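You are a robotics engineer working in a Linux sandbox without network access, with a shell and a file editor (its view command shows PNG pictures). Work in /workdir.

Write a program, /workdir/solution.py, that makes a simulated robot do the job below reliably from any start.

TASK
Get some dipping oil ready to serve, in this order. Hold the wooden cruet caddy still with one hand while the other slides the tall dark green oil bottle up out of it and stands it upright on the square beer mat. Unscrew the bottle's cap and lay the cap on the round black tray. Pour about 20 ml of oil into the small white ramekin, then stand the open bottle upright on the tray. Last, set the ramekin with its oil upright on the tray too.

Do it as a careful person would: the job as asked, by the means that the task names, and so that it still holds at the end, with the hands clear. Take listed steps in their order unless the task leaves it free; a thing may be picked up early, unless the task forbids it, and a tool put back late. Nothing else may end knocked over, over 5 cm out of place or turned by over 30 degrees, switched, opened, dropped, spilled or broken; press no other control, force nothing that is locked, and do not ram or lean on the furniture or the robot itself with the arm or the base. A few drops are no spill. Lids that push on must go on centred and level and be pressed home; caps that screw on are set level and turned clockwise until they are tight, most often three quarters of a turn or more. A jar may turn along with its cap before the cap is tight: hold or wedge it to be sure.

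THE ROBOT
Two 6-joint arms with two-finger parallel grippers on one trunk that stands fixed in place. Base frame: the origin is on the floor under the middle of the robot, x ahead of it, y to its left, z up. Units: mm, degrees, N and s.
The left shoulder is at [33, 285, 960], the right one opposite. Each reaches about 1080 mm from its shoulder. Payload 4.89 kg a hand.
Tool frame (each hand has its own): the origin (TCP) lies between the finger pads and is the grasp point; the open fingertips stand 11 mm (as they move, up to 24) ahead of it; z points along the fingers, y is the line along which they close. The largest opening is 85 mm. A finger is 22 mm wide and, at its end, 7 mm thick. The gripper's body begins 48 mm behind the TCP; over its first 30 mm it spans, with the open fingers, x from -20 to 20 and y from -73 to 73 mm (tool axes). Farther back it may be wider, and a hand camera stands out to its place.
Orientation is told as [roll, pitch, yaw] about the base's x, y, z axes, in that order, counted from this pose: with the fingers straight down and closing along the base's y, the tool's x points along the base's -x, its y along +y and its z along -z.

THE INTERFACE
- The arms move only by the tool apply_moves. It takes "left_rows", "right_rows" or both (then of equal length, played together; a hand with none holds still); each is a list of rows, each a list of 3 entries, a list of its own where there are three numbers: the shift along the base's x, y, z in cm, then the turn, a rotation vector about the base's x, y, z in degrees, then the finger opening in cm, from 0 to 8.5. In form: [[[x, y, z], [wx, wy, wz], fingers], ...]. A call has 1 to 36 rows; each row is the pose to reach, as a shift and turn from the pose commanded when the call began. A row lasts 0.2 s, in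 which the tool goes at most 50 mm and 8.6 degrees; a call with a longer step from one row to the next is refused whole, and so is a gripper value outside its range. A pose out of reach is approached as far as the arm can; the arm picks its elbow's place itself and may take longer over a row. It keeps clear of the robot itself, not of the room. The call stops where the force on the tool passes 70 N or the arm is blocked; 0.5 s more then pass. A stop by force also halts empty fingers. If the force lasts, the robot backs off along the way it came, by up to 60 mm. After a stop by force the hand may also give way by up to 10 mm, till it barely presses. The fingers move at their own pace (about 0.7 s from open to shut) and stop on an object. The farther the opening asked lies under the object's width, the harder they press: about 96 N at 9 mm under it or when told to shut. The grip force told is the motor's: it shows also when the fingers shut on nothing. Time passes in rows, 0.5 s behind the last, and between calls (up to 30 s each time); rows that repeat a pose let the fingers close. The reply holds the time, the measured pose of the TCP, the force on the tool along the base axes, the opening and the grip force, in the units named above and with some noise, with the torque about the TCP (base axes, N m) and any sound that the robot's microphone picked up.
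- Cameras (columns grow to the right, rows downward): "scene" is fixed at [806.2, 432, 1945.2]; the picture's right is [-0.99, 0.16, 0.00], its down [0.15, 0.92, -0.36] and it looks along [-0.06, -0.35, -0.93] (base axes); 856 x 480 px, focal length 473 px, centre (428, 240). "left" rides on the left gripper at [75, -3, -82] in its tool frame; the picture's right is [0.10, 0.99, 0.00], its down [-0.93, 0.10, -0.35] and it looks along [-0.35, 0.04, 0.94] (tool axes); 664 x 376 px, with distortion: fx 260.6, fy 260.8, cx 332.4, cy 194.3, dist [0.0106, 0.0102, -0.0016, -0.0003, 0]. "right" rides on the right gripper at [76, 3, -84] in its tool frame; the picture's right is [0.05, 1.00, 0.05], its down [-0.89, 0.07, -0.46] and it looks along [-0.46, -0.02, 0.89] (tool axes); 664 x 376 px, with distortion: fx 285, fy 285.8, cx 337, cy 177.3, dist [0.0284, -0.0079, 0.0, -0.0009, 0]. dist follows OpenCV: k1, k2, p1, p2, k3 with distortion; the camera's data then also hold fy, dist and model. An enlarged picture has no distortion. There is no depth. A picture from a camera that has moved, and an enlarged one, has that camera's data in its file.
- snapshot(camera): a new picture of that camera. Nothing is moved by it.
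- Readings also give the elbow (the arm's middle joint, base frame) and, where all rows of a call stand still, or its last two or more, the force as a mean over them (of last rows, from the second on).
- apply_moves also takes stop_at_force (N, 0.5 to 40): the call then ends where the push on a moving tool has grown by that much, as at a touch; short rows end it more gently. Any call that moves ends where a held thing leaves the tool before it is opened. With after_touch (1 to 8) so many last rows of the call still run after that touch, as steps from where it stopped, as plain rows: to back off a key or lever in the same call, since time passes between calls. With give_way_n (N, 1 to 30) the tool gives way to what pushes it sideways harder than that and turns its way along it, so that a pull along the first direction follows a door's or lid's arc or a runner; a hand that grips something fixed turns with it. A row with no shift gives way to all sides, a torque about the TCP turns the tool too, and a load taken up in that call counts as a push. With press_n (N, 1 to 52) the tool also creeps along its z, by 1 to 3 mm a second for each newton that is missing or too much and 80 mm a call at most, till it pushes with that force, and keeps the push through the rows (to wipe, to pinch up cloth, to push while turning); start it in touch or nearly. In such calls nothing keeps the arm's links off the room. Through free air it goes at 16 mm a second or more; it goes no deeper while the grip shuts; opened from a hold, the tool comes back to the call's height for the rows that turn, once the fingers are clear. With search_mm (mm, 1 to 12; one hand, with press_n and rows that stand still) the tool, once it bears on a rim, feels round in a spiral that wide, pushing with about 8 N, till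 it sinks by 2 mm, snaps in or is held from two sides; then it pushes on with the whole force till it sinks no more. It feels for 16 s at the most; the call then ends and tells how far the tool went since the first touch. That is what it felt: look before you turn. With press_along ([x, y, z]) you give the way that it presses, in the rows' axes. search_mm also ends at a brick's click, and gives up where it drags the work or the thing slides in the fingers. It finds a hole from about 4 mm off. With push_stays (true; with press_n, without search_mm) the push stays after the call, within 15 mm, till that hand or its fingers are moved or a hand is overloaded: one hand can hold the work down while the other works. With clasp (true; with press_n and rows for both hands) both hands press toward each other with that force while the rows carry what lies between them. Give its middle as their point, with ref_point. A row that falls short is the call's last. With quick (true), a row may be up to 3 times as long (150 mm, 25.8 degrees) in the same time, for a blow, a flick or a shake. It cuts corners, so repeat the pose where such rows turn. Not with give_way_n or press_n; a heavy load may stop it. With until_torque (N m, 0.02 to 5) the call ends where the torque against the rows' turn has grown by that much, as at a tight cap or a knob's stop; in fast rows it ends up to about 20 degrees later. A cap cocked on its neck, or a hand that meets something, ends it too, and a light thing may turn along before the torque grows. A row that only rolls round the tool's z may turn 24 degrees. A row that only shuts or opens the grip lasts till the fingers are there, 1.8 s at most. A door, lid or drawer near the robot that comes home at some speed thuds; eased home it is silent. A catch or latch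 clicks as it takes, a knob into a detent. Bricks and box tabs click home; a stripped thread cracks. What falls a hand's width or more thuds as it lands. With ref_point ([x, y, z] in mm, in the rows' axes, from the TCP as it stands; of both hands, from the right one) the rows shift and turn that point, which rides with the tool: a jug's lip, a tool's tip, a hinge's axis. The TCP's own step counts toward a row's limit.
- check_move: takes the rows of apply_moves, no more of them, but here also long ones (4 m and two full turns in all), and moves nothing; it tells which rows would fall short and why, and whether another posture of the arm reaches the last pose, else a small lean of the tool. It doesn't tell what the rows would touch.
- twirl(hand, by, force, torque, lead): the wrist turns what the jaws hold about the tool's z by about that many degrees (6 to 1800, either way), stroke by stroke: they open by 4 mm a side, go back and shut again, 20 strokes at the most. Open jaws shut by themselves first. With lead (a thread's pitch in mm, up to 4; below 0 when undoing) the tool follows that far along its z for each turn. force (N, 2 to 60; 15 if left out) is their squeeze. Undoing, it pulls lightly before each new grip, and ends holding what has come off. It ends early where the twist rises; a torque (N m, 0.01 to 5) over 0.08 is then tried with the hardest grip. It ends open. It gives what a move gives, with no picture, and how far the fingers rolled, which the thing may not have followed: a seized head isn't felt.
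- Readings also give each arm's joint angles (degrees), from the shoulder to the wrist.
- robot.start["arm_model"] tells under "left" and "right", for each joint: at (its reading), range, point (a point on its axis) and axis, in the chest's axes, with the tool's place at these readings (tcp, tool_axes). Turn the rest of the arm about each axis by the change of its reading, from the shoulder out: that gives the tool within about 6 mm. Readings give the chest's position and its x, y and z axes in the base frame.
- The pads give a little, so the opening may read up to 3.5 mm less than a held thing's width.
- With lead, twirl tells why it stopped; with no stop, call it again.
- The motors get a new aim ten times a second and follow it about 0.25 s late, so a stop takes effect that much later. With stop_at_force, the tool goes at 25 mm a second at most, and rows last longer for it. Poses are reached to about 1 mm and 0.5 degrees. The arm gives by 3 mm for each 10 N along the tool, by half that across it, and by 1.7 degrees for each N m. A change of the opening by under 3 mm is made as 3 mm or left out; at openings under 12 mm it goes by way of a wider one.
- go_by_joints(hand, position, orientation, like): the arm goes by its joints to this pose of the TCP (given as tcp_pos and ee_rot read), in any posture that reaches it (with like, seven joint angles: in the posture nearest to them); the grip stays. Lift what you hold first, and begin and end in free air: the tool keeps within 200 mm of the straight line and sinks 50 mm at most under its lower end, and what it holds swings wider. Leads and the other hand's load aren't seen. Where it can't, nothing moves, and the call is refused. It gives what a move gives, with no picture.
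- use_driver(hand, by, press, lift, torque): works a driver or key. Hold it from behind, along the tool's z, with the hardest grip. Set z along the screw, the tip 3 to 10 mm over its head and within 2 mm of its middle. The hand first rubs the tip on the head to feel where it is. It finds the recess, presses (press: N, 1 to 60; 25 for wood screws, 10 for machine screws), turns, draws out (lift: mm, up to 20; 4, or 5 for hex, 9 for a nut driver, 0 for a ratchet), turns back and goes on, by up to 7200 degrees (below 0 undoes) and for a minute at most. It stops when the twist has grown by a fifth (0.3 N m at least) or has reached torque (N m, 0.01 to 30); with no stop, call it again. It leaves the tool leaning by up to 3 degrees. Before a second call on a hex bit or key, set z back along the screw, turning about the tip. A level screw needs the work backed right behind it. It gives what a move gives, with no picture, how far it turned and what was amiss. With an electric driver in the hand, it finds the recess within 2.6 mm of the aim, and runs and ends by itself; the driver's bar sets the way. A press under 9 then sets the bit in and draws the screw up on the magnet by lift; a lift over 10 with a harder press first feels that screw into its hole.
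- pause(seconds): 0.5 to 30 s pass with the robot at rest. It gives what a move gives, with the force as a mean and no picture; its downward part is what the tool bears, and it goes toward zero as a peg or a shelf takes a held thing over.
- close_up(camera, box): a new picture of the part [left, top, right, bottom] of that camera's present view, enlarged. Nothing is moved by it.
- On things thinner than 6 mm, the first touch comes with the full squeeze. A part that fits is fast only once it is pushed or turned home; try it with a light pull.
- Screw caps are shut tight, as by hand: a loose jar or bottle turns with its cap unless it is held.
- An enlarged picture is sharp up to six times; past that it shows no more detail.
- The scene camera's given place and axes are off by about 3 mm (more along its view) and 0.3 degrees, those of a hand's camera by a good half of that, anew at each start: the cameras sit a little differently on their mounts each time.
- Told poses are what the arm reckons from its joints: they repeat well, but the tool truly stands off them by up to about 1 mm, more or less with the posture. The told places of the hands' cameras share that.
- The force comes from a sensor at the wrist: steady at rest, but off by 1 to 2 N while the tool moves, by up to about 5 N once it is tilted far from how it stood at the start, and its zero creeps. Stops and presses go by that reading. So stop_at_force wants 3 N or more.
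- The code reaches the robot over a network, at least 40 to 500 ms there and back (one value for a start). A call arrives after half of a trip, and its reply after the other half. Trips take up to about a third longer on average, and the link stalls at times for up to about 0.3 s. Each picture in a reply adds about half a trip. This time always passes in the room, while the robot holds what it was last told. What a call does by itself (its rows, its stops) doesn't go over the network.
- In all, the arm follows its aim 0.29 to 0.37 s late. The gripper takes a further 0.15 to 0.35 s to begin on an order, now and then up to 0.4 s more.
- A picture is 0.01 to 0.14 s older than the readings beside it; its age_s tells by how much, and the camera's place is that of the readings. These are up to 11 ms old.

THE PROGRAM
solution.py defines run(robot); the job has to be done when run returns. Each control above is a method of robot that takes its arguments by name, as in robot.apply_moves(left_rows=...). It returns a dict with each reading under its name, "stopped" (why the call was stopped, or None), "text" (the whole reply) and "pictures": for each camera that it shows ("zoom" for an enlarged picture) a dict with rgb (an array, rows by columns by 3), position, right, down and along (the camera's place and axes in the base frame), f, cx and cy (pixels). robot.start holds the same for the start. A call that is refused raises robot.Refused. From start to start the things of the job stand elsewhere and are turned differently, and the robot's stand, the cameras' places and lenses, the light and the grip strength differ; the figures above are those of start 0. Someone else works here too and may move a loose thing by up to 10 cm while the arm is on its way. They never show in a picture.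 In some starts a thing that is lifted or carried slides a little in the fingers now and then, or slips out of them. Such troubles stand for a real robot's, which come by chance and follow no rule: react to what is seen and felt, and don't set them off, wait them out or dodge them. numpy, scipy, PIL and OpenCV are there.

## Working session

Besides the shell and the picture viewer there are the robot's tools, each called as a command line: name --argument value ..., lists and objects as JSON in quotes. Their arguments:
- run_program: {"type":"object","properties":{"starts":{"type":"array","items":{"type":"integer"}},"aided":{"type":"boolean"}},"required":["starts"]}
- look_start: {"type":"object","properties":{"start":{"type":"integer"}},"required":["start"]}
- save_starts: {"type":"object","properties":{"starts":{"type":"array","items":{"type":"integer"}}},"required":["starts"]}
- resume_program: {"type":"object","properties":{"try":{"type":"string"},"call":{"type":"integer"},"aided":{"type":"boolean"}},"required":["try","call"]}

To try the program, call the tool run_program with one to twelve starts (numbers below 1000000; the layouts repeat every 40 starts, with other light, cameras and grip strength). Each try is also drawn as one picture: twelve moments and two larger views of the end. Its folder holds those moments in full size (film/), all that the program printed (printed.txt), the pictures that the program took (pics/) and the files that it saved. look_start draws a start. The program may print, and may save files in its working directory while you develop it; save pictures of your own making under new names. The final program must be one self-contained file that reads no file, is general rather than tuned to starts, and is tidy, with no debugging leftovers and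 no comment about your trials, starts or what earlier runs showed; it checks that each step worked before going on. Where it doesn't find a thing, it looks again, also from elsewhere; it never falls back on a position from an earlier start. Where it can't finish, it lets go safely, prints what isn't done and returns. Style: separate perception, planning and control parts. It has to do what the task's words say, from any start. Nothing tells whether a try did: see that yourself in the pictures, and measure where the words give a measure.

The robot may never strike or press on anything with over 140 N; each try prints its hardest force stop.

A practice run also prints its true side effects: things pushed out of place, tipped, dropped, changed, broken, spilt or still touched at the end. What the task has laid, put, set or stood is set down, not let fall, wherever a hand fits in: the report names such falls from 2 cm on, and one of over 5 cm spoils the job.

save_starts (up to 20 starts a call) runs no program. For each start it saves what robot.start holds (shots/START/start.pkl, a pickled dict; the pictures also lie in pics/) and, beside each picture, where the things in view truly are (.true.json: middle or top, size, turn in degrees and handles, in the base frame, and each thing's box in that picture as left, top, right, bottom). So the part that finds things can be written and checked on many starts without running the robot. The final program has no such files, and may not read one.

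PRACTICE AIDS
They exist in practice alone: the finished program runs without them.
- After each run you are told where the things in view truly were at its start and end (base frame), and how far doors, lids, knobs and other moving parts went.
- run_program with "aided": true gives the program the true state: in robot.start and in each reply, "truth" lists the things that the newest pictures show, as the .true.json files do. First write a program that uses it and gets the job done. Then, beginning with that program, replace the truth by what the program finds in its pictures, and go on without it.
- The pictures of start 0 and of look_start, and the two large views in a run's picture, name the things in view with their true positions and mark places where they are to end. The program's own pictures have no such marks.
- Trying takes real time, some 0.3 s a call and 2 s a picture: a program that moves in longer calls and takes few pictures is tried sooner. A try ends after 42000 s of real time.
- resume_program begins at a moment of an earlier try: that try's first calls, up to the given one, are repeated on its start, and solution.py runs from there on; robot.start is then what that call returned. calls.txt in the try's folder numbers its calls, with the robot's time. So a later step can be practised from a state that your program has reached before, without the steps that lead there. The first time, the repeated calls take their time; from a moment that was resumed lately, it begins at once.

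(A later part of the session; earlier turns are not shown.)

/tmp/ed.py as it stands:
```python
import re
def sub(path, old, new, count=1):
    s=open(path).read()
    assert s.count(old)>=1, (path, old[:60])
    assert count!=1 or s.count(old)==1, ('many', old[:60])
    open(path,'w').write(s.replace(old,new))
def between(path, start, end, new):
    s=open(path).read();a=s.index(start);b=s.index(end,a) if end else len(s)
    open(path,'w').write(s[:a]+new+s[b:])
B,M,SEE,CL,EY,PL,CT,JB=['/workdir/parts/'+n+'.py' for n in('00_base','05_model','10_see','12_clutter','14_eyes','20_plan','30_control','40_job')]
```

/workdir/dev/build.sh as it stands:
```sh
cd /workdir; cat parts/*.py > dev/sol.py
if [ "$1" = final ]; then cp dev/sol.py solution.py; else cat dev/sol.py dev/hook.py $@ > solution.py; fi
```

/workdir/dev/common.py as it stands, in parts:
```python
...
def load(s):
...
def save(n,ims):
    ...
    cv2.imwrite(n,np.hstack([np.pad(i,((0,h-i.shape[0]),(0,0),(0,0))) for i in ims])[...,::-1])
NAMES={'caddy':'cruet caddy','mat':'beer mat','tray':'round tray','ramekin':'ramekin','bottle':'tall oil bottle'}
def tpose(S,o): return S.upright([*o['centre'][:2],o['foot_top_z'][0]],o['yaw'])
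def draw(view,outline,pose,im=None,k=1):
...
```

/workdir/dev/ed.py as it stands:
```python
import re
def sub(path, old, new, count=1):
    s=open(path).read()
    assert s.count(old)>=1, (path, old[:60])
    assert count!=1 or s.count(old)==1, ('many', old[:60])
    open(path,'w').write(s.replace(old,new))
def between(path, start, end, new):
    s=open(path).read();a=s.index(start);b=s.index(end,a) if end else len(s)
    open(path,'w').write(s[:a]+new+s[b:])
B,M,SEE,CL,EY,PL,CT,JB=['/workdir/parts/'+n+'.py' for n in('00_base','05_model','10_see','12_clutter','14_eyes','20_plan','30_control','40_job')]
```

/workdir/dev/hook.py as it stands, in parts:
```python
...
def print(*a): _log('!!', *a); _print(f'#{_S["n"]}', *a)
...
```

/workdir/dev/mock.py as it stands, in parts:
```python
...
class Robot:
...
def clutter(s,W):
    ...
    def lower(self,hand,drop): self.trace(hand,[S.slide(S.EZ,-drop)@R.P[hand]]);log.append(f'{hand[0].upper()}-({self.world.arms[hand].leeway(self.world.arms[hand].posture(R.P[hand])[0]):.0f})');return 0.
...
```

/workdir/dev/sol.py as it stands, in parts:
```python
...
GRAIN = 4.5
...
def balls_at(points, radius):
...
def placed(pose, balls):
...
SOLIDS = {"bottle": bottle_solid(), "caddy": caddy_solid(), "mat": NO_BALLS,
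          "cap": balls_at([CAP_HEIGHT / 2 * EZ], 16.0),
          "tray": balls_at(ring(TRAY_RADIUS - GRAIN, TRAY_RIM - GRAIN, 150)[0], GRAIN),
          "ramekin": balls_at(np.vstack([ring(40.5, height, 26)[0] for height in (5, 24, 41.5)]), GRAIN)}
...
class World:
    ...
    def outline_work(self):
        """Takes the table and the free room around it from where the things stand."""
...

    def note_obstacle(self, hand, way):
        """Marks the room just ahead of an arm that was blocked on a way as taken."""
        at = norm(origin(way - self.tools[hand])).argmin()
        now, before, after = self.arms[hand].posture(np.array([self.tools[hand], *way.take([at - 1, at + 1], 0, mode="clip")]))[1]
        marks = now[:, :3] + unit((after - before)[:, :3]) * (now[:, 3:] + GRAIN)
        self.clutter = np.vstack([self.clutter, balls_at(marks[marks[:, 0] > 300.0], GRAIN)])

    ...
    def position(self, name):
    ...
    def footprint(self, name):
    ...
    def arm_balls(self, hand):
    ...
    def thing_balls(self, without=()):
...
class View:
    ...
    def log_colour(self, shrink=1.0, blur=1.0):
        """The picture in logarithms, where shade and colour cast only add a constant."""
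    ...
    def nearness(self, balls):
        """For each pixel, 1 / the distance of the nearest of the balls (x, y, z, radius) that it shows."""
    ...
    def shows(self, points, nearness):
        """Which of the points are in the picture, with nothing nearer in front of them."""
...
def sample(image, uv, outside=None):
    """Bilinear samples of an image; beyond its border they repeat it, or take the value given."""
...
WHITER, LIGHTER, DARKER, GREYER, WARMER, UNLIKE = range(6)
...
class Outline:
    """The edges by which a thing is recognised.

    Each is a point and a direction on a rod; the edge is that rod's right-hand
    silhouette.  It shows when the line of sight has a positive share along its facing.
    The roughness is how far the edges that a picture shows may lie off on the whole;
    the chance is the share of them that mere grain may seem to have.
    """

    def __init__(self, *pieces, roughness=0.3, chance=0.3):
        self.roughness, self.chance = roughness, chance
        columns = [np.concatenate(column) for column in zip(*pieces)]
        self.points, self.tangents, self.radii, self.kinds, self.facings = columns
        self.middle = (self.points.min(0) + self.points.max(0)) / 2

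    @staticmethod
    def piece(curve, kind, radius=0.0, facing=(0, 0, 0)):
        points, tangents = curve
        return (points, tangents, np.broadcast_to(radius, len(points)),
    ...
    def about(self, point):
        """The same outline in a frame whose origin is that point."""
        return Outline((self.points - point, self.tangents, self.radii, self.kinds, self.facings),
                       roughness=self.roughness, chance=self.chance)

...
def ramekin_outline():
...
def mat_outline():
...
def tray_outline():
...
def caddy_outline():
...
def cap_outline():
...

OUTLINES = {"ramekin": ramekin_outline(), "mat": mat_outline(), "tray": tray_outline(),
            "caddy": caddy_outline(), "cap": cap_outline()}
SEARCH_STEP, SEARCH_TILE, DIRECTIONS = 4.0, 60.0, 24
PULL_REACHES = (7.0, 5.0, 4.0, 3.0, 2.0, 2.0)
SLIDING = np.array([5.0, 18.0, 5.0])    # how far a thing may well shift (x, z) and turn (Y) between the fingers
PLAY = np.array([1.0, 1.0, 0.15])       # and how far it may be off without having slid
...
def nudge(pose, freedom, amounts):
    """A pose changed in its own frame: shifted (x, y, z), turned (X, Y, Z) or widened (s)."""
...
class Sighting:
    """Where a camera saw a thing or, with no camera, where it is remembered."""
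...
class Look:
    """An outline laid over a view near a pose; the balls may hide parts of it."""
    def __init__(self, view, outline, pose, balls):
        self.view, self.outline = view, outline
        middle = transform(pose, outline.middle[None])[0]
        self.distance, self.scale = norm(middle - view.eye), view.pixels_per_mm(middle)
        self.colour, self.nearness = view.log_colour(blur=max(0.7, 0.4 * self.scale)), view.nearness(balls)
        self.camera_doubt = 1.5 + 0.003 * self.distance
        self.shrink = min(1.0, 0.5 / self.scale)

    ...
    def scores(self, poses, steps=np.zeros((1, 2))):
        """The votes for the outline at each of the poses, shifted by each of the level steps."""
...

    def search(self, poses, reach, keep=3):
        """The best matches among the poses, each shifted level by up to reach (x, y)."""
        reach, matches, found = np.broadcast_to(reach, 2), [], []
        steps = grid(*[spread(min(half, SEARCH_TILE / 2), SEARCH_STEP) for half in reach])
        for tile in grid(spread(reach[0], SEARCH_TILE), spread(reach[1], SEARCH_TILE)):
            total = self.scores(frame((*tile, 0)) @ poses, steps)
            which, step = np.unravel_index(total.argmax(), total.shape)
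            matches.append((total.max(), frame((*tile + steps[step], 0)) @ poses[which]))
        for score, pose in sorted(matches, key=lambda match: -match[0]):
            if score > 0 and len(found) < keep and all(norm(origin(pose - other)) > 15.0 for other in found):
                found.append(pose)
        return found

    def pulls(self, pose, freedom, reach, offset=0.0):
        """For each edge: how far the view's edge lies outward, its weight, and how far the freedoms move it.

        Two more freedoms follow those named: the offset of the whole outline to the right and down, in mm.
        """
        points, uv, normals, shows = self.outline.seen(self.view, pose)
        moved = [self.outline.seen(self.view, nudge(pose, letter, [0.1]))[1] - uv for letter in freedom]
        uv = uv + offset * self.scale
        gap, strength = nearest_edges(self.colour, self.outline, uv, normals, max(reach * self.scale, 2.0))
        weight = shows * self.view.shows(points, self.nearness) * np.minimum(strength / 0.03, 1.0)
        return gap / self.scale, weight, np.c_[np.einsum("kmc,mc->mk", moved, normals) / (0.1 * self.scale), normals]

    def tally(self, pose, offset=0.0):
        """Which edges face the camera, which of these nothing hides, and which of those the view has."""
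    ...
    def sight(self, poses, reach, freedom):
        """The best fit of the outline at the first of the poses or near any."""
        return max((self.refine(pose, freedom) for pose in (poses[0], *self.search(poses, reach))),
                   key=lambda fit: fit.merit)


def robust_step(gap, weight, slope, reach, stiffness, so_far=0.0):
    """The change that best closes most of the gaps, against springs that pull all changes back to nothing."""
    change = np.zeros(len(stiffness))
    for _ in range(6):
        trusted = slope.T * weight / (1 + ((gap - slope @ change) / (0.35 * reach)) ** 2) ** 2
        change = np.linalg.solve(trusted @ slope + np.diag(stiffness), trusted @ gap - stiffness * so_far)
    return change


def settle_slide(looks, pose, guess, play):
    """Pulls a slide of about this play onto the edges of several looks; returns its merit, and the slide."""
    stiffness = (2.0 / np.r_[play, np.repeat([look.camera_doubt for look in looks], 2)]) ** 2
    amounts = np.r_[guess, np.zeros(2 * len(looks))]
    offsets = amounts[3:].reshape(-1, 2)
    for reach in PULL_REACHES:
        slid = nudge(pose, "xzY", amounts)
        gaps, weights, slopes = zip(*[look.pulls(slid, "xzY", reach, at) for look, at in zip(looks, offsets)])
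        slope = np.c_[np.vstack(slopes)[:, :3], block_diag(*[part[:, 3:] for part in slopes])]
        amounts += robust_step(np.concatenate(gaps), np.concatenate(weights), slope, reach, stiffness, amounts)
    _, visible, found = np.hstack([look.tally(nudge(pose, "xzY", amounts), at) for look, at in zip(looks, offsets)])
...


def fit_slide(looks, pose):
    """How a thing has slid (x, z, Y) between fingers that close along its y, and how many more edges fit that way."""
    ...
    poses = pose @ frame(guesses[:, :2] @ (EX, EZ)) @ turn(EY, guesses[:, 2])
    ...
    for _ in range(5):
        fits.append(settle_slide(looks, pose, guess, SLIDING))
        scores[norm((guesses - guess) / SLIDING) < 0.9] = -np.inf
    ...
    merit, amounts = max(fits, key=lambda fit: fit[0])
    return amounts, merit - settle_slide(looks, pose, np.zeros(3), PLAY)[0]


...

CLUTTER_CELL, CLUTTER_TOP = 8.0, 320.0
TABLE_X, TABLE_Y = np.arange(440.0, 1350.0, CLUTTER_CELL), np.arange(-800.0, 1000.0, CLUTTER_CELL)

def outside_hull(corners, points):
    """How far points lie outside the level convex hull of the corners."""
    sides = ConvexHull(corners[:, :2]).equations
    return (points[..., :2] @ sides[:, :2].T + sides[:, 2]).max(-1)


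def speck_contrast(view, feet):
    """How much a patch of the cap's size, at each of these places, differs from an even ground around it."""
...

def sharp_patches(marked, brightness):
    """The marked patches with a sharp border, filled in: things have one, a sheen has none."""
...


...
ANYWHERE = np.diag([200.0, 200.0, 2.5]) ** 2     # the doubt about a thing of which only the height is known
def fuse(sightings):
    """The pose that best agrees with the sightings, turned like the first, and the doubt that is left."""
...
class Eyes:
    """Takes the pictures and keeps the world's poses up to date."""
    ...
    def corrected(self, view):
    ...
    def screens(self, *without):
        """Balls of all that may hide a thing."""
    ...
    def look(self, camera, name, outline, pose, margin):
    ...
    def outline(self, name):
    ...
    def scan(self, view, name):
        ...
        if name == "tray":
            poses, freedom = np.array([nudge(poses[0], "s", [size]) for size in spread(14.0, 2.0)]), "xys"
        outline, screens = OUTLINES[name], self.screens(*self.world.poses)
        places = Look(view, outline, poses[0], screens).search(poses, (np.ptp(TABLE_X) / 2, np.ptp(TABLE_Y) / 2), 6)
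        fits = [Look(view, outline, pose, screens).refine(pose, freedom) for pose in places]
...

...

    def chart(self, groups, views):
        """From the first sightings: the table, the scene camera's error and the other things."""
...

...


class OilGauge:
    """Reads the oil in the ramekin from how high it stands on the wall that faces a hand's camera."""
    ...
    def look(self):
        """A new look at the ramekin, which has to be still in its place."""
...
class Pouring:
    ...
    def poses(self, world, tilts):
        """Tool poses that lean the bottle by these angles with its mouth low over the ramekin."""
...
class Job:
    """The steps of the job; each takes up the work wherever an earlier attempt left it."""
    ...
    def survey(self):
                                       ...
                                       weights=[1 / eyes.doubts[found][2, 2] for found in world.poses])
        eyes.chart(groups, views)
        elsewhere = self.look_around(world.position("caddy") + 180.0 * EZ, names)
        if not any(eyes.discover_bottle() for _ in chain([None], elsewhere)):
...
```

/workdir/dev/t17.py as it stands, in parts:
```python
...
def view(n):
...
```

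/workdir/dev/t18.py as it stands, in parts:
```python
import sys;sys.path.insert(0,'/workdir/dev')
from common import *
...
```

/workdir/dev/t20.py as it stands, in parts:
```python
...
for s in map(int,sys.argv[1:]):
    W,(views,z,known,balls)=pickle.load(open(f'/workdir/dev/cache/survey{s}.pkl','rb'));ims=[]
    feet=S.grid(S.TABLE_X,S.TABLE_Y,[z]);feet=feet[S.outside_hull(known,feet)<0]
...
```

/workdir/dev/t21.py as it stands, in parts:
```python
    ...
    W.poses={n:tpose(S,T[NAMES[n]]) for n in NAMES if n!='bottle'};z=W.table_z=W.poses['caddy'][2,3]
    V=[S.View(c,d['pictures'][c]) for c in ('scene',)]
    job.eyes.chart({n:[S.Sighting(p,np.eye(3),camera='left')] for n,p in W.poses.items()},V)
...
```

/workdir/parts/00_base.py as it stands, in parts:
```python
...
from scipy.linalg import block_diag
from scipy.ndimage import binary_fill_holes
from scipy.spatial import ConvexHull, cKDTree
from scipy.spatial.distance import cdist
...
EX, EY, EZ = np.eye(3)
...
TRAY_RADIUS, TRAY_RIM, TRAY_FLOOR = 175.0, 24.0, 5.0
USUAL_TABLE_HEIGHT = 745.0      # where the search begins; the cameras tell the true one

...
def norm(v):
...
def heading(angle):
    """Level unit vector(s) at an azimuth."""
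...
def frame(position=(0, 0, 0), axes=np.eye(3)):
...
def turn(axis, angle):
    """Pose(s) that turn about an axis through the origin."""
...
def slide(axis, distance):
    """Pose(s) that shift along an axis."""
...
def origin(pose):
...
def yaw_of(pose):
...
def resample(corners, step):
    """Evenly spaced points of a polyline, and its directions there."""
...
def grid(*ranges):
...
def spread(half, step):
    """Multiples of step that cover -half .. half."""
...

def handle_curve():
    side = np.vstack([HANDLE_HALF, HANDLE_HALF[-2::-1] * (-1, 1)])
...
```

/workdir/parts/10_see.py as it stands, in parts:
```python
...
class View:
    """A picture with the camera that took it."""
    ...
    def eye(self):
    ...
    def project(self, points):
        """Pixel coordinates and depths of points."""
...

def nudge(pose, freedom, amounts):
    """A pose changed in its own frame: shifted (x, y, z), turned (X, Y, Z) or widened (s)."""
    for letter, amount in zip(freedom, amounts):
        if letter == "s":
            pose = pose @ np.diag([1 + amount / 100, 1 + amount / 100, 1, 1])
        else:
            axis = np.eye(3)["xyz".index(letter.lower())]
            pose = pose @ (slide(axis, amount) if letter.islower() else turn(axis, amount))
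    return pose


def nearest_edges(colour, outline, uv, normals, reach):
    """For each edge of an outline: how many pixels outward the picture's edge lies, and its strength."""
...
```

View /tmp/a.png

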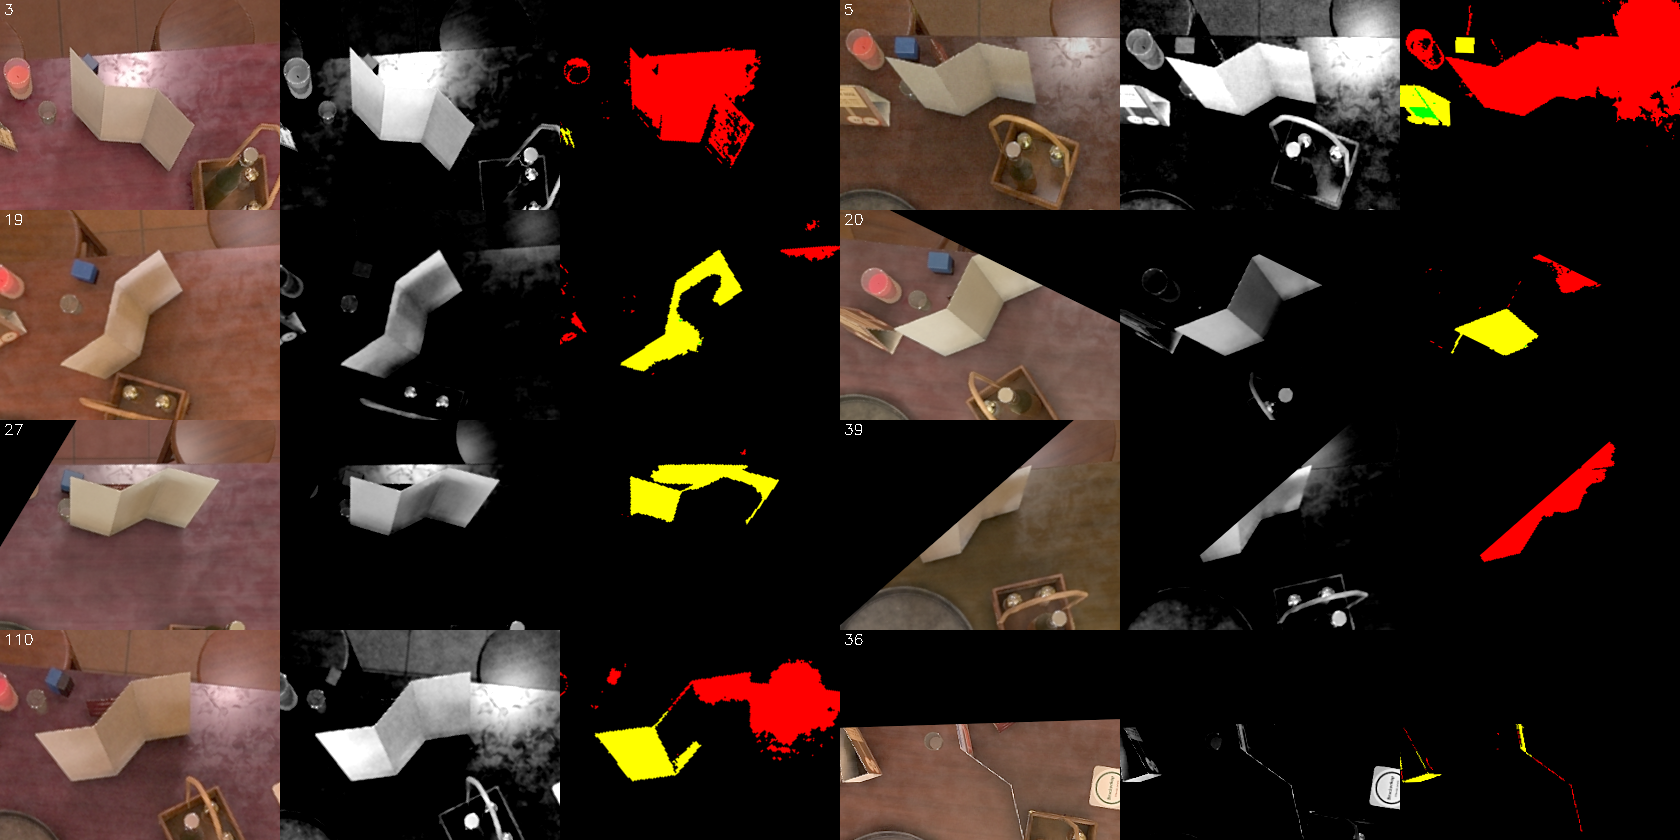

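```bash
cd /workdir && cp -r parts /tmp/parts_before_menu && python - <<'E'
import sys;sys.path.insert(0,'dev')
from common import *
print([load(s)[1]['round tray']['size'][::2] for s in range(0,40,2)])
from ed import *
sub(B,'''USUAL_TABLE''','''MENU_PANEL, MENU_HEIGHT, MENU_FOLD = 105.0, 297.0, 42.0     # it stands on the table in a zigzag
USUAL_TABLE''')
sub(B,'''def handle_curve():''','''def menu_corners():
    side = MENU_PANEL * np.array([EX / 2, EX / 2 + heading(-MENU_FOLD)])
    return np.vstack([-side[::-1], side])


def handle_curve():''')
sub(SEE,'''    the chance is the share of them that mere grain may seem to have.
    """

    def __init__(self, *pieces, roughness=0.3, chance=0.3):
        self.roughness, self.chance = roughness, chance''','''    the chance is the share of them that mere grain may seem to have; the step is how
    finely it has to be searched for.
    """

    def __init__(self, *pieces, roughness=0.3, chance=0.3, step=4.0):
        self.roughness, self.chance, self.step = roughness, chance, step''')
sub(SEE,'''        return Outline((self.points - point, self.tangents, self.radii, self.kinds, self.facings),
                       roughness=self.roughness, chance=self.chance)''','''        other = copy(self)
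        other.points, other.middle = self.points - point, self.middle - point
        return other''')
sub(SEE,'''OUTLINES = {"ramekin": ramekin_outline(), "mat": mat_outline(), "tray": tray_outline(),
            "caddy": caddy_outline(), "cap": cap_outline()}
SEARCH_STEP, SEARCH_TILE, DIRECTIONS = 4.0, 60.0, 24''','''def menu_outline():
    corners, up, pieces = menu_corners(), MENU_HEIGHT * EZ, []
    for panel, (a, b) in enumerate(zip(corners[:-1], corners[1:])):
        borders = [(a, b), (b + up, a + up)] + [[(a + up, a)], [], [(b, b + up)]][panel]
        for border, side in product(borders, (1, -1)):
            step = 14.0 if border[0][2] == border[1][2] else 28.0
            pieces.append(Outline.piece(resample(border[::side], step), WHITER, facing=side * np.cross(EZ, b - a)))
    return Outline(*pieces, step=10.0)


OUTLINES = {"ramekin": ramekin_outline(), "mat": mat_outline(), "tray": tray_outline(),
            "caddy": caddy_outline(), "cap": cap_outline(), "menu": menu_outline()}
SEARCH_TILE, DIRECTIONS = 60.0, 24''')
sub(SEE,"min(1.0, 0.5 / self.scale)","min(1.0, 2.0 / outline.step / self.scale)")
between(SEE,"    def search(self, poses, reach, keep=3):","    def pulls(","")
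sub(SEE,"*self.search(poses, reach))","*search([self], poses, reach))")
sub(SEE,'''def robust_step(''','''def search(looks, poses, reach, keep=3):
    """The poses, each shifted level by up to reach (x, y), that get the most votes in the looks."""
    reach, matches, found = np.broadcast_to(reach, 2), [], []
    steps = grid(*[spread(min(half, SEARCH_TILE / 2), looks[0].outline.step) for half in reach])
    for tile in grid(spread(reach[0], SEARCH_TILE), spread(reach[1], SEARCH_TILE)):
        total = sum(look.scores(frame((*tile, 0)) @ poses, steps) for look in looks)
        which, step = np.unravel_index(total.argmax(), total.shape)
        matches.append((total.max(), frame((*tile + steps[step], 0)) @ poses[which]))
    for score, pose in sorted(matches, key=lambda match: -match[0]):
        if score > 0 and len(found) < keep and all(norm(origin(pose - other)) > 15.0 for other in found):
            found.append(pose)
    return found


def robust_step(''')
sub(EY,"places = Look(view, outline, poses[0], screens).search(poses, (np.ptp(TABLE_X) / 2, np.ptp(TABLE_Y) / 2), 6)","places = search([Look(view, outline, poses[0], screens)], poses, TABLE_REACH, 6)")
sub(CL,"\n\n\ndef outside_hull","\nTABLE_REACH = np.ptp(TABLE_X) / 2, np.ptp(TABLE_Y) / 2\n\n\ndef outside_hull")
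between(SEE,"def settle_slide(","def fit_slide(",'''def settle(looks, pose, freedom, play, guess=0.0):
    """Pulls an outline, with about this play, onto the edges of several looks; returns the merit and the change."""
    count = len(freedom)
    stiffness = (2.0 / np.r_[play, np.repeat([look.camera_doubt for look in looks], 2)]) ** 2
    amounts = np.r_[guess + np.zeros(count), np.zeros(2 * len(looks))]
    offsets = amounts[count:].reshape(-1, 2)
    for reach in PULL_REACHES:
        moved = nudge(pose, freedom, amounts)
        gaps, weights, slopes = zip(*[look.pulls(moved, freedom, reach, at) for look, at in zip(looks, offsets)])
        slope = np.c_[np.vstack(slopes)[:, :count], block_diag(*[part[:, count:] for part in slopes])]
        amounts += robust_step(np.concatenate(gaps), np.concatenate(weights), slope, reach, stiffness, amounts)
    _, visible, found = np.hstack([look.tally(nudge(pose, freedom, amounts), at) for look, at in zip(looks, offsets)])
    return found.sum() - 0.3 * visible.sum() - 0.15 * stiffness @ amounts ** 2, amounts[:count]


''')
sub(SEE,"settle_slide(looks, pose, guess, SLIDING)",'settle(looks, pose, "xzY", SLIDING, guess)')
sub(SEE,"settle_slide(looks, pose, np.zeros(3), PLAY)",'settle(looks, pose, "xzY", PLAY)')
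E
```

```text
[[364.0, 23.0], [333.0, 24.0], [343.0, 23.0], [371.0, 23.0], [327.0, 26.0], [327.0, 23.0], [365.0, 25.0], [331.0, 25.0], [339.0, 25.0], [369.0, 25.0], [352.0, 23.0], [363.0, 26.0], [342.0, 23.0], [337.0, 25.0], [349.0, 25.0], [329.0, 24.0], [358.0, 23.0], [371.0, 26.0], [365.0, 25.0], [376.0, 25.0]]
```

```bash
cd /workdir && grep -c "def search(looks" parts/10_see.py && python - <<'E'
import sys;sys.path.insert(0,'dev')
from ed import *
between(SEE,"def nudge(","def nearest_edges(",'''def nudge(pose, freedom, amounts):
    """A pose changed in its own frame: shifted (x, y, z), turned (X, Y, Z), or made wider (w) or taller (t) in percent."""
    for letter, amount in zip(freedom, amounts):
        if letter in "wt":
            pose = pose @ frame(axes=np.diag(1 + amount / 100 * (EZ if letter == "t" else EX + EY)))
        else:
            axis = np.eye(3)["xyz".index(letter.lower())]
            pose = pose @ (slide(axis, amount) if letter.islower() else turn(axis, amount))
    return pose


''')
sub(EY,'nudge(poses[0], "s", [size]) for size in spread(14.0, 2.0)]), "xys"','nudge(poses[0], "w", [size]) for size in spread(14.0, 2.0)]), "xyw"')
sub(CL,'def sharp_patches(','''def fit_menu(views, table_z, balls):
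    """The pose of the standing menu that best fits all the views, and its merit; the balls may hide parts of it."""
    outline, middle = OUTLINES["menu"], frame((TABLE_X.mean(), TABLE_Y.mean(), table_z))
    poses = np.array([nudge(middle, "Zwt", (yaw, size, size)) for yaw, size in product(range(0, 180, 6), (-5, 0, 5))])
    fits = []
    for pose in search([Look(view, outline, middle, balls) for view in views], poses, TABLE_REACH, 6):
        looks = [Look(view, outline, pose, balls) for view in views]
        for _ in range(2):
            merit, amounts = settle(looks, pose, "xyZwt", (10.0, 10.0, 5.0, 3.0, 3.0))
            pose = nudge(pose, "xyZwt", amounts)
        fits.append((pose, merit))
    return max(fits, key=lambda fit: fit[1], default=(middle, 0.0))


def sharp_patches(''')
E
sed -i "s/,'s',/,'w',/" dev/mock.py dev/t18.py; sh dev/build.sh
cat > dev/t23.py <<'E'
"""menu fit on cached surveys (or start pictures with -s)"""
import sys,os,glob;sys.path.insert(0,'/workdir/dev')
from mock import *
ims=[];st=S.settle;M=[]
S.settle=lambda *a:(M.append(st(*a)),M[-1])[1]
for s in [int(a) for a in sys.argv[1:] if a!='-s']:
    if '-s' in sys.argv:
        d,T=load(s);job=S.Job(Robot(d));W=job.world
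        W.poses={n:tpose(S,T[NAMES[n]]) for n in NAMES if n!='bottle'};z=W.table_z=W.poses['caddy'][2,3]
        V=[S.View(c,d['pictures'][c]) for c in ('scene','left','right')];balls=job.eyes.screens()
    else: W,A=pickle.load(open(f'/workdir/dev/cache/survey{s}.pkl','rb'));V,z=A[:2];balls=np.vstack([W.arm_balls('left'),W.arm_balls('right'),W.thing_balls()])+(0,0,0,2)
    t=time.time();M.clear();P,m=S.fit_menu(V,z,balls)
    print(s,f'{time.time()-t:.1f}s m{m:.0f}',S.origin(P),round(S.yaw_of(P)),100*S.norm(P[:3,:3].T)[::2],np.array([a[0] for a in M[1::2]]),flush=True)
    row=[]
    for v in V[:1] if '-s' in sys.argv else V:
        im=draw(v,S.OUTLINES['menu'],P,(255*(v.rgb/255)**.7).astype(np.uint8));c=v.project(S.origin(P)+150*S.EZ)[0].clip(0,v.size).astype(int)
        im=np.pad(im,((100,100),(100,100),(0,0)))[c[1]:c[1]+200,c[0]:c[0]+200].copy();cv2.putText(im,f'{s} {m:.0f}',(3,14),0,.5,(255,255,255));row.append(im)
    ims.append(np.hstack(row))
n=9 if '-s' in sys.argv else 3
while len(ims)%n: ims.append(0*ims[0])
cv2.imwrite('/tmp/a.png',np.vstack([np.hstack(ims[i:i+n]) for i in range(0,len(ims),n)])[...,::-1])
E
python dev/t23.py $(ls dev/cache | grep survey | tr -dc '0-9\n' | sort -n)
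```

```text
1
0 17.5s m90 [1119.  110.  744.] 154 [93. 93.] [90. 88. -2. -1. 11.  4.]
7 16.3s m95 [1106.  159.  743.] 153 [104. 104.] [95. 22.  5. 16.  8.  2.]
13 16.1s m65 [1146.  123.  740.] 101 [102. 102.] [ 65.  24.   1. -14. -13.  10.]
38 17.0s m112 [1120.   54.  737.] 130 [95. 96.] [112.  81.  -7.   7.   6.  -1.]
43 16.6s m86 [1099.  284.  746.] 87 [97. 97.] [86. 17. -2.  4. 14. 10.]
44 17.0s m79 [1112.  240.  742.] 81 [104. 102.] [74. 77. 21. 79. 14.  7.]
46 17.6s m66 [1171.  146.  736.] 70 [109. 109.] [ 66.  -7. -12.  15. -18. -13.]
49 17.2s m99 [624.   7. 749.] 144 [98. 99.] [ 99. -13.   1.  25. -22.  12.]
51 17.2s m75 [1140.  261.  746.] 166 [104. 105.] [ 75.  19.   8.  10.   2. -12.]
54 17.5s m128 [1204.  298.  739.] 140 [107. 108.] [128.  50.   9.   5.  -9.  -6.]
62 17.7s m96 [1035.  588.  747.] 57 [93. 93.] [ 96.  27.   5.  18. -18. -14.]
64 18.4s m68 [725. -14. 747.] 164 [106. 105.] [68. -2. -4. -3.  9. 13.]
69 16.6s m81 [1099.  427.  743.] 154 [104. 104.] [81.  6. 13. 14.  8. -6.]
73 17.6s m29 [1229.  232.  749.] 78 [102. 106.] [29. 21. -0. -7. -7.  5.]
76 18.5s m78 [1093.  346.  745.] 54 [108. 109.] [ 78. -13.  -9. -12.  -4.   0.]
102 17.0s m62 [1034.  585.  746.] 57 [94. 93.] [62. -6.  3.  1.  6.  8.]
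105 17.3s m79 [1132.  124.  738.] 139 [96. 96.] [ 79.  18.  -2.   9.  16. -17.]
110 17.6s m125 [1141.   54.  746.] 140 [108. 108.] [125.  45.  24.  -1.  -1.   3.]
112 17.4s m90 [1219.  121.  743.] 76 [96. 97.] [ 90.  -1.  24.   5. -11.  14.]
116 17.4s m75 [1094.  348.  749.] 54 [109. 108.] [ 75.  16. -16.   1.  11. -20.]
```

View /tmp/a.png

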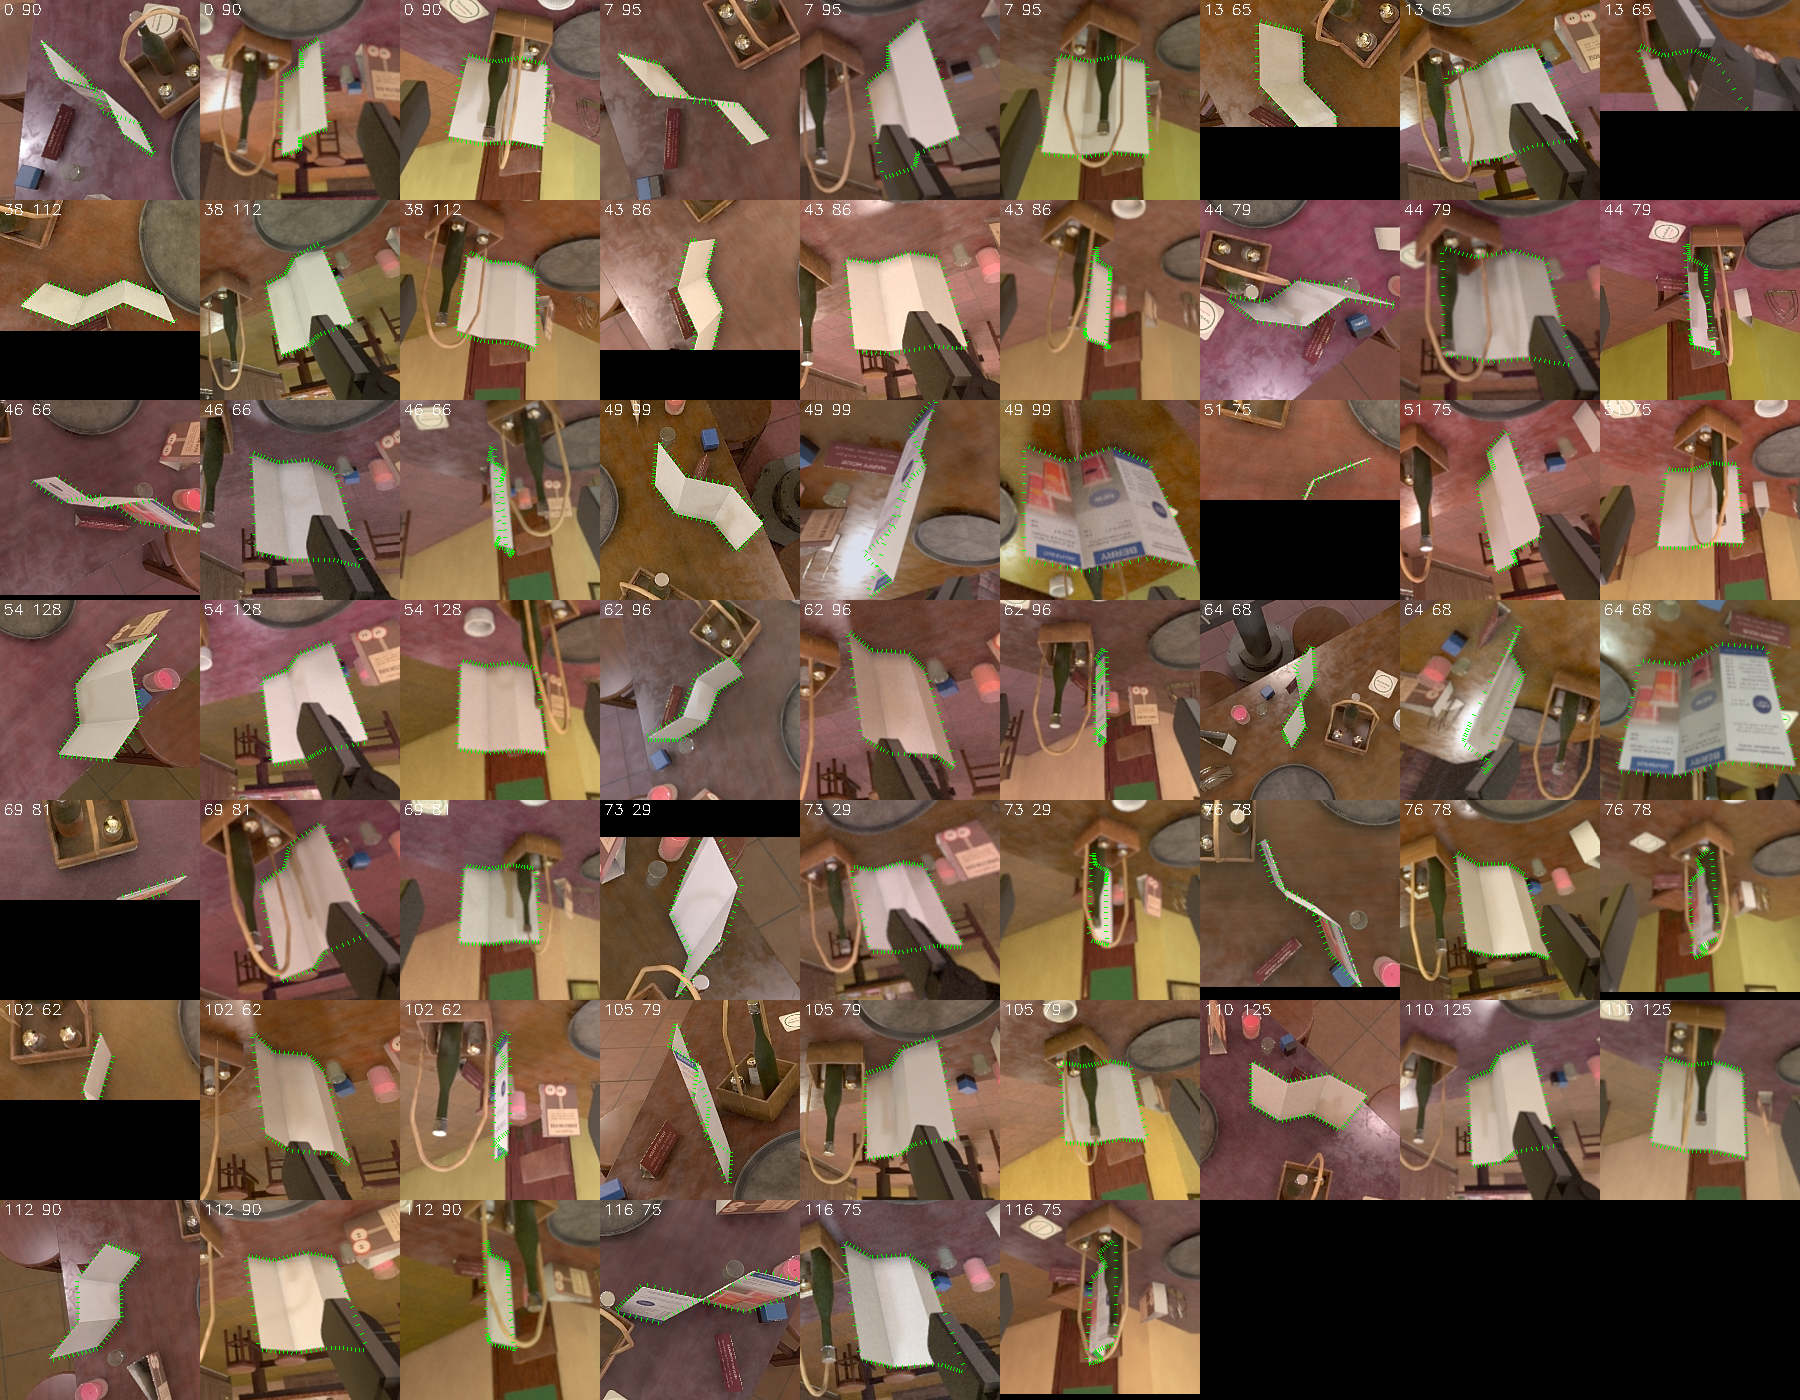

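```bash
cd /workdir && python - <<'E'
import sys;sys.path.insert(0,'dev')
from ed import *
between(CL,'def fit_menu(',None,'''def find_menu(views, table_z, balls):
    """The pose of the standing menu that best fits all the views, or None; the balls may hide parts of it."""
    outline, middle = OUTLINES["menu"], frame((TABLE_X.mean(), TABLE_Y.mean(), table_z))
    poses = np.array([nudge(middle, "Zwt", (yaw, size, size)) for yaw, size in product(range(0, 180, 6), (-6, 0, 6))])
    fits = [(30.0, None)]
    for pose in search([Look(view, outline, middle, balls) for view in views], poses, TABLE_REACH, 5):
        looks = [Look(view, outline, pose, balls) for view in views]
        for _ in range(4):
            merit, amounts = settle(looks, pose, "xyZwt", (10.0, 10.0, 5.0, 3.0, 3.0))
            pose = nudge(pose, "xyZwt", amounts)
            fits.append((merit, pose))
    return max(fits, key=lambda fit: fit[0])[1]


def looks_bare(view, feet, balls):
    """Which of these places on the table a view shows with no sharp edge near them."""
    sharp = cv2.morphologyEx(view.log_colour(blur=0.7), cv2.MORPH_GRADIENT, np.ones((3, 3))).max(-1) > 0.3
    near = cv2.dilate(np.uint8(sharp), cv2.getStructuringElement(cv2.MORPH_ELLIPSE, (7, 7)))
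    return view.shows(feet, view.nearness(balls)) & (sample(near, view.project(feet)[0]) < 0.5)
''')
between(CL,'CLUTTER_CELL, CLUTTER_TOP','TABLE_REACH','TABLE_X, TABLE_Y = np.arange(440.0, 1350.0, 8.0), np.arange(-800.0, 1000.0, 8.0)\n')
between(EY,'    def chart(','class OilGauge','''    def level(self, groups):
        """Stands the things on the table, and takes the scene camera's error from their first sightings."""
        world, errors = self.world, []
        for name, group in groups.items():
            on_table = Sighting(frame((*world.position(name)[:2], world.table_z)), ANYWHERE * np.diag([1, 1, 0.1]))
            world.poses[name], self.doubts[name] = fuse(group + [on_table])
            errors += [origin(one.pose) - world.position(name) for one in group
                       if one.camera == "scene" and len(group) > 1 and name != "tray"]
        self.scene_error = np.median(errors, 0) if errors else np.zeros(3)

    def discover_clutter(self, views):
        """Finds what else stands on the table: the menu, and low things along the side that it stands on."""
        world, views = self.world, [self.corrected(view) for view in views]
        cells = grid(TABLE_X, TABLE_Y, [world.table_z])
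        self.old_specks = cKDTree(cells[speck_contrast(views[0], cells) > 0.3])
        menu = find_menu(views, world.table_z, self.screens())
        if menu is not None:
            menu_balls = placed(menu, SOLIDS["menu"])
            cells = world.back_corner(cells, origin(menu))
            cells = cells[~looks_bare(views[0], cells, np.vstack([self.screens(), menu_balls + (0, 0, 0, 3.0)]))]
            columns = cells + np.arange(CLUTTER_HEIGHT, 0.0, -20.0)[:, None, None] * EZ
            world.clutter = np.vstack([menu_balls, *balls_at(columns, GRAIN)])


''')
sub(JB,"        eyes.chart(groups, views)\n","        eyes.level(groups)\n        world.outline_work()\n        eyes.discover_clutter(views)\n")
sub(B,"USUAL_TABLE","CLUTTER_HEIGHT = 165.0          # of the other things that stand about, at the most\nUSUAL_TABLE")
sub(M,'''          "cap": balls_at([CAP''','''          "menu": balls_at(np.vstack([resample(menu_corners() + height * EZ, 7.0)[0]
                                      for height in np.arange(MENU_HEIGHT, 0.0, -10.0)]), GRAIN),
          "cap": balls_at([CAP''')
sub(M,'''    def note_obstacle(''','''    def back_corner(self, points, menu):
        """Those of the points that lie outside the work, on the menu's side and toward the tray's end."""
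        toward = (menu[0], self.position("tray")[1]) - self.middle[:2]
        outside = outside_hull(np.vstack([self.footprint(name) for name in self.poses]), points) > 30.0
        return points[outside & np.all((points - self.middle)[:, :2] * toward > 0, -1)]

    def note_obstacle(''')
sub(B,"from scipy.ndimage import binary_fill_holes\n","")
E
sh dev/build.sh; cat > dev/t12.py <<'E'
"""clutter maps from cached surveys -> /tmp/a.png; -w writes dev/cache/clutter{layout}.npy"""
import sys,time;sys.path.insert(0,'/workdir/dev')
from mock import *
ims=[];a=[x for x in sys.argv[1:] if x!='-w'];res=2.8
for s in map(int,a):
    W,A=pickle.load(open(f'/workdir/dev/cache/survey{s}.pkl','rb'));t=time.time();v=A[0][0]
    W.clutter=S.NO_BALLS;W.poses.pop('bottle',0);S.Eyes(Robot(load(s)[0]),W).discover_clutter(A[0])
    X=S.grid(np.arange(1400,400,-res),np.arange(900,-750,-res),[W.table_z]).reshape(len(np.arange(1400,400,-res)),-1,3)
    im=(255*(S.sample(v.rgb,v.project(X)[0],0)/255)**.7).astype(np.uint8)
    for x,y,z,_ in W.clutter[W.clutter[:,2]>W.table_z+160][::-1]: cv2.circle(im,(int((900-y)/res),int((1400-x)/res)),0,(255,0,0) if z>W.table_z+200 else (0,255,0),-1)
    cv2.putText(im,f'{s} {time.time()-t:.1f}s',(3,14),0,.5,(255,255,255));ims.append(im)
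    if '-w' in sys.argv: np.save(f'/workdir/dev/cache/clutter{s%40}.npy',W.clutter)
while len(ims)%3: ims.append(0*ims[0])
cv2.imwrite('/tmp/a.png',np.vstack([np.hstack(ims[i:i+3]) for i in range(0,len(ims),3)])[...,::-1])
E
python dev/t12.py -w 49 64 73 116 44 105 54 0 62
```

```text
(no output)
```

View /tmp/a.png

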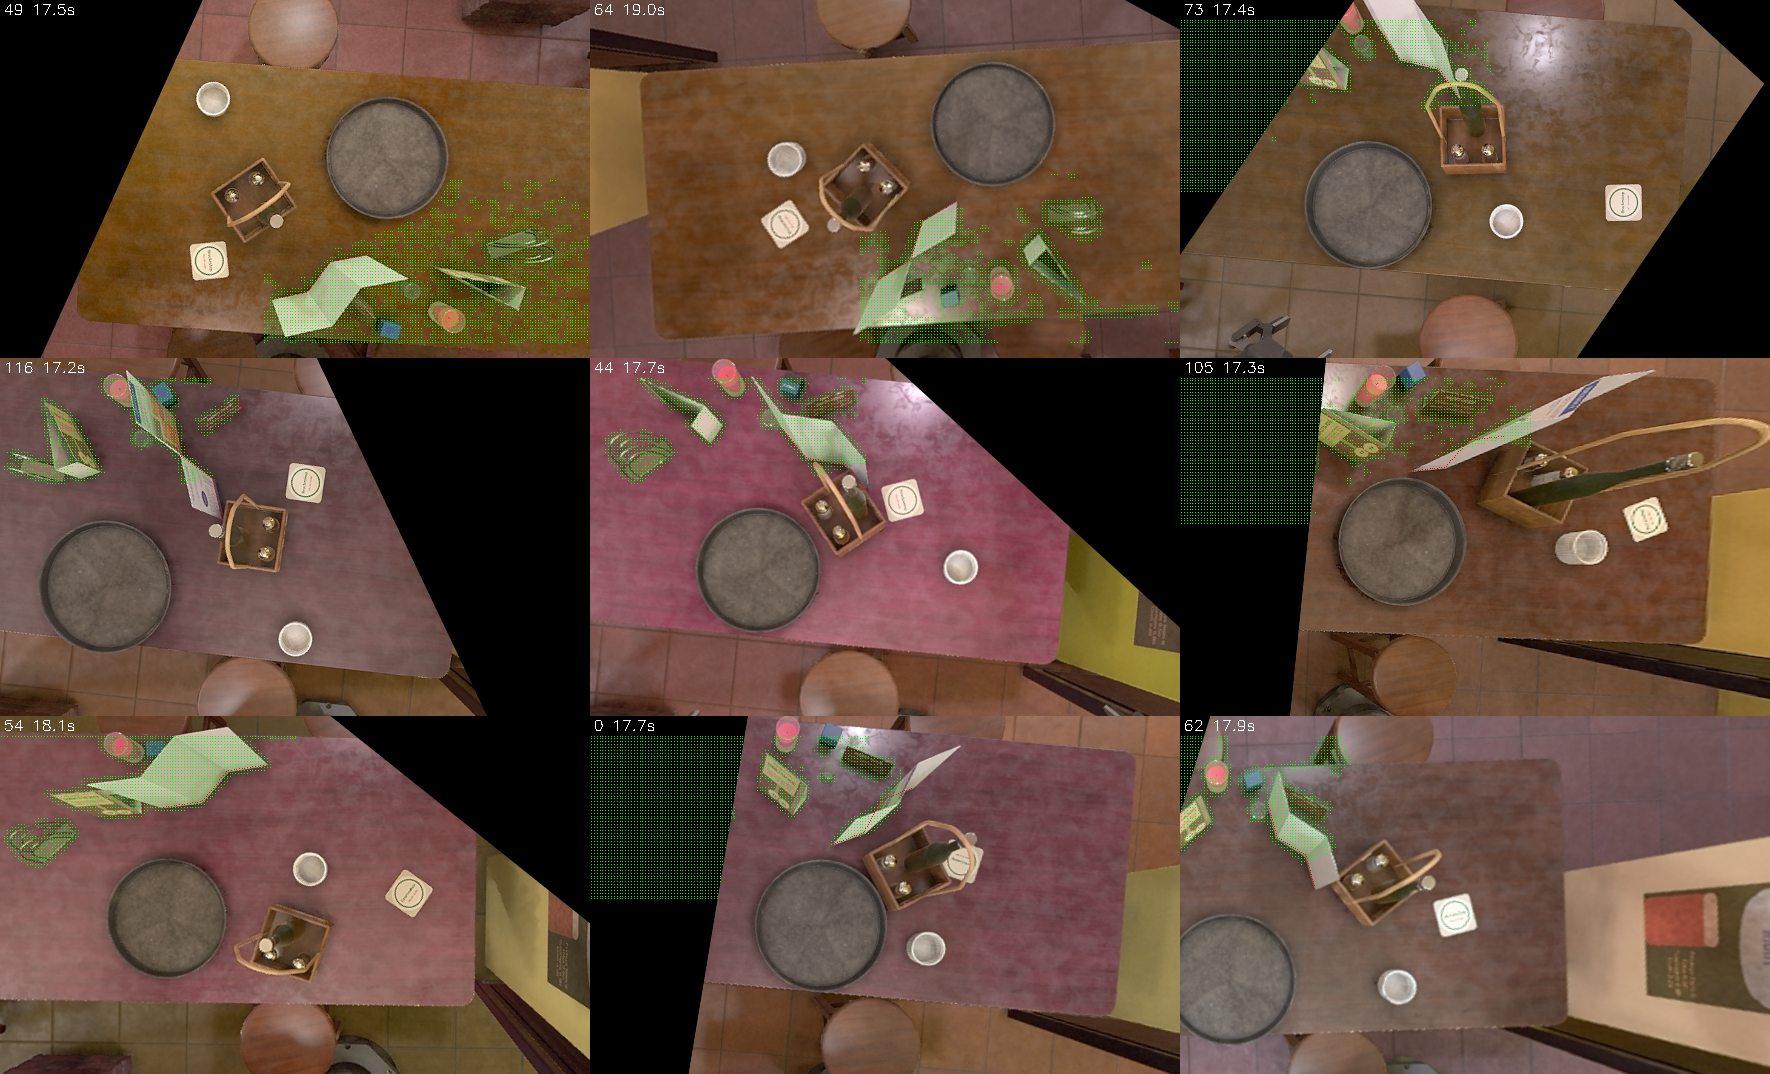

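```bash
cd /workdir && python - <<'E'
import sys;sys.path.insert(0,'dev')
from ed import *
sub(CL,"cv2.morphologyEx(view.log_colour(blur=0.7), cv2.MORPH_GRADIENT, np.ones((3, 3))).max(-1) > 0.3","cv2.morphologyEx(view.log_colour(blur=0.7), cv2.MORPH_GRADIENT, np.ones((3, 3)))[..., 1] > 0.3")
between(M,"    def back_corner(","    def note_obstacle(",'''    def back_corner(self, points, menu):
        """Those of the points that lie outside the work on the menu's side, from the menu to the tray's end."""
        toward = (menu[0], self.position("tray")[1]) - self.middle[:2]
        outside = outside_hull(np.vstack([self.footprint(name) for name in self.poses]), points) > 30.0
        return points[outside & np.all((points[:, :2] - (self.middle[0], menu[1])) * toward > 0, -1)]

''')
E
sh dev/build.sh; sed -i 's/W.clutter\[W.clutter\[:,2\]>W.table_z+160\]\[::-1\]: cv2.circle(im,(int((900-y)\/res),int((1400-x)\/res)),0,/W.clutter[W.clutter[:,2]>W.table_z+160][::-1]: cv2.circle(im,(int((900-y)\/res),int((1400-x)\/res)),int(z>W.table_z+200),/' dev/t12.py; python dev/t12.py -w 49 64 73 & 
python dev/t23.py -s $(seq 0 39) > /tmp/menus.txt 2>&1 & sleep 75; cp /tmp/a.png /tmp/b.png
```

```text
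(no output)
```

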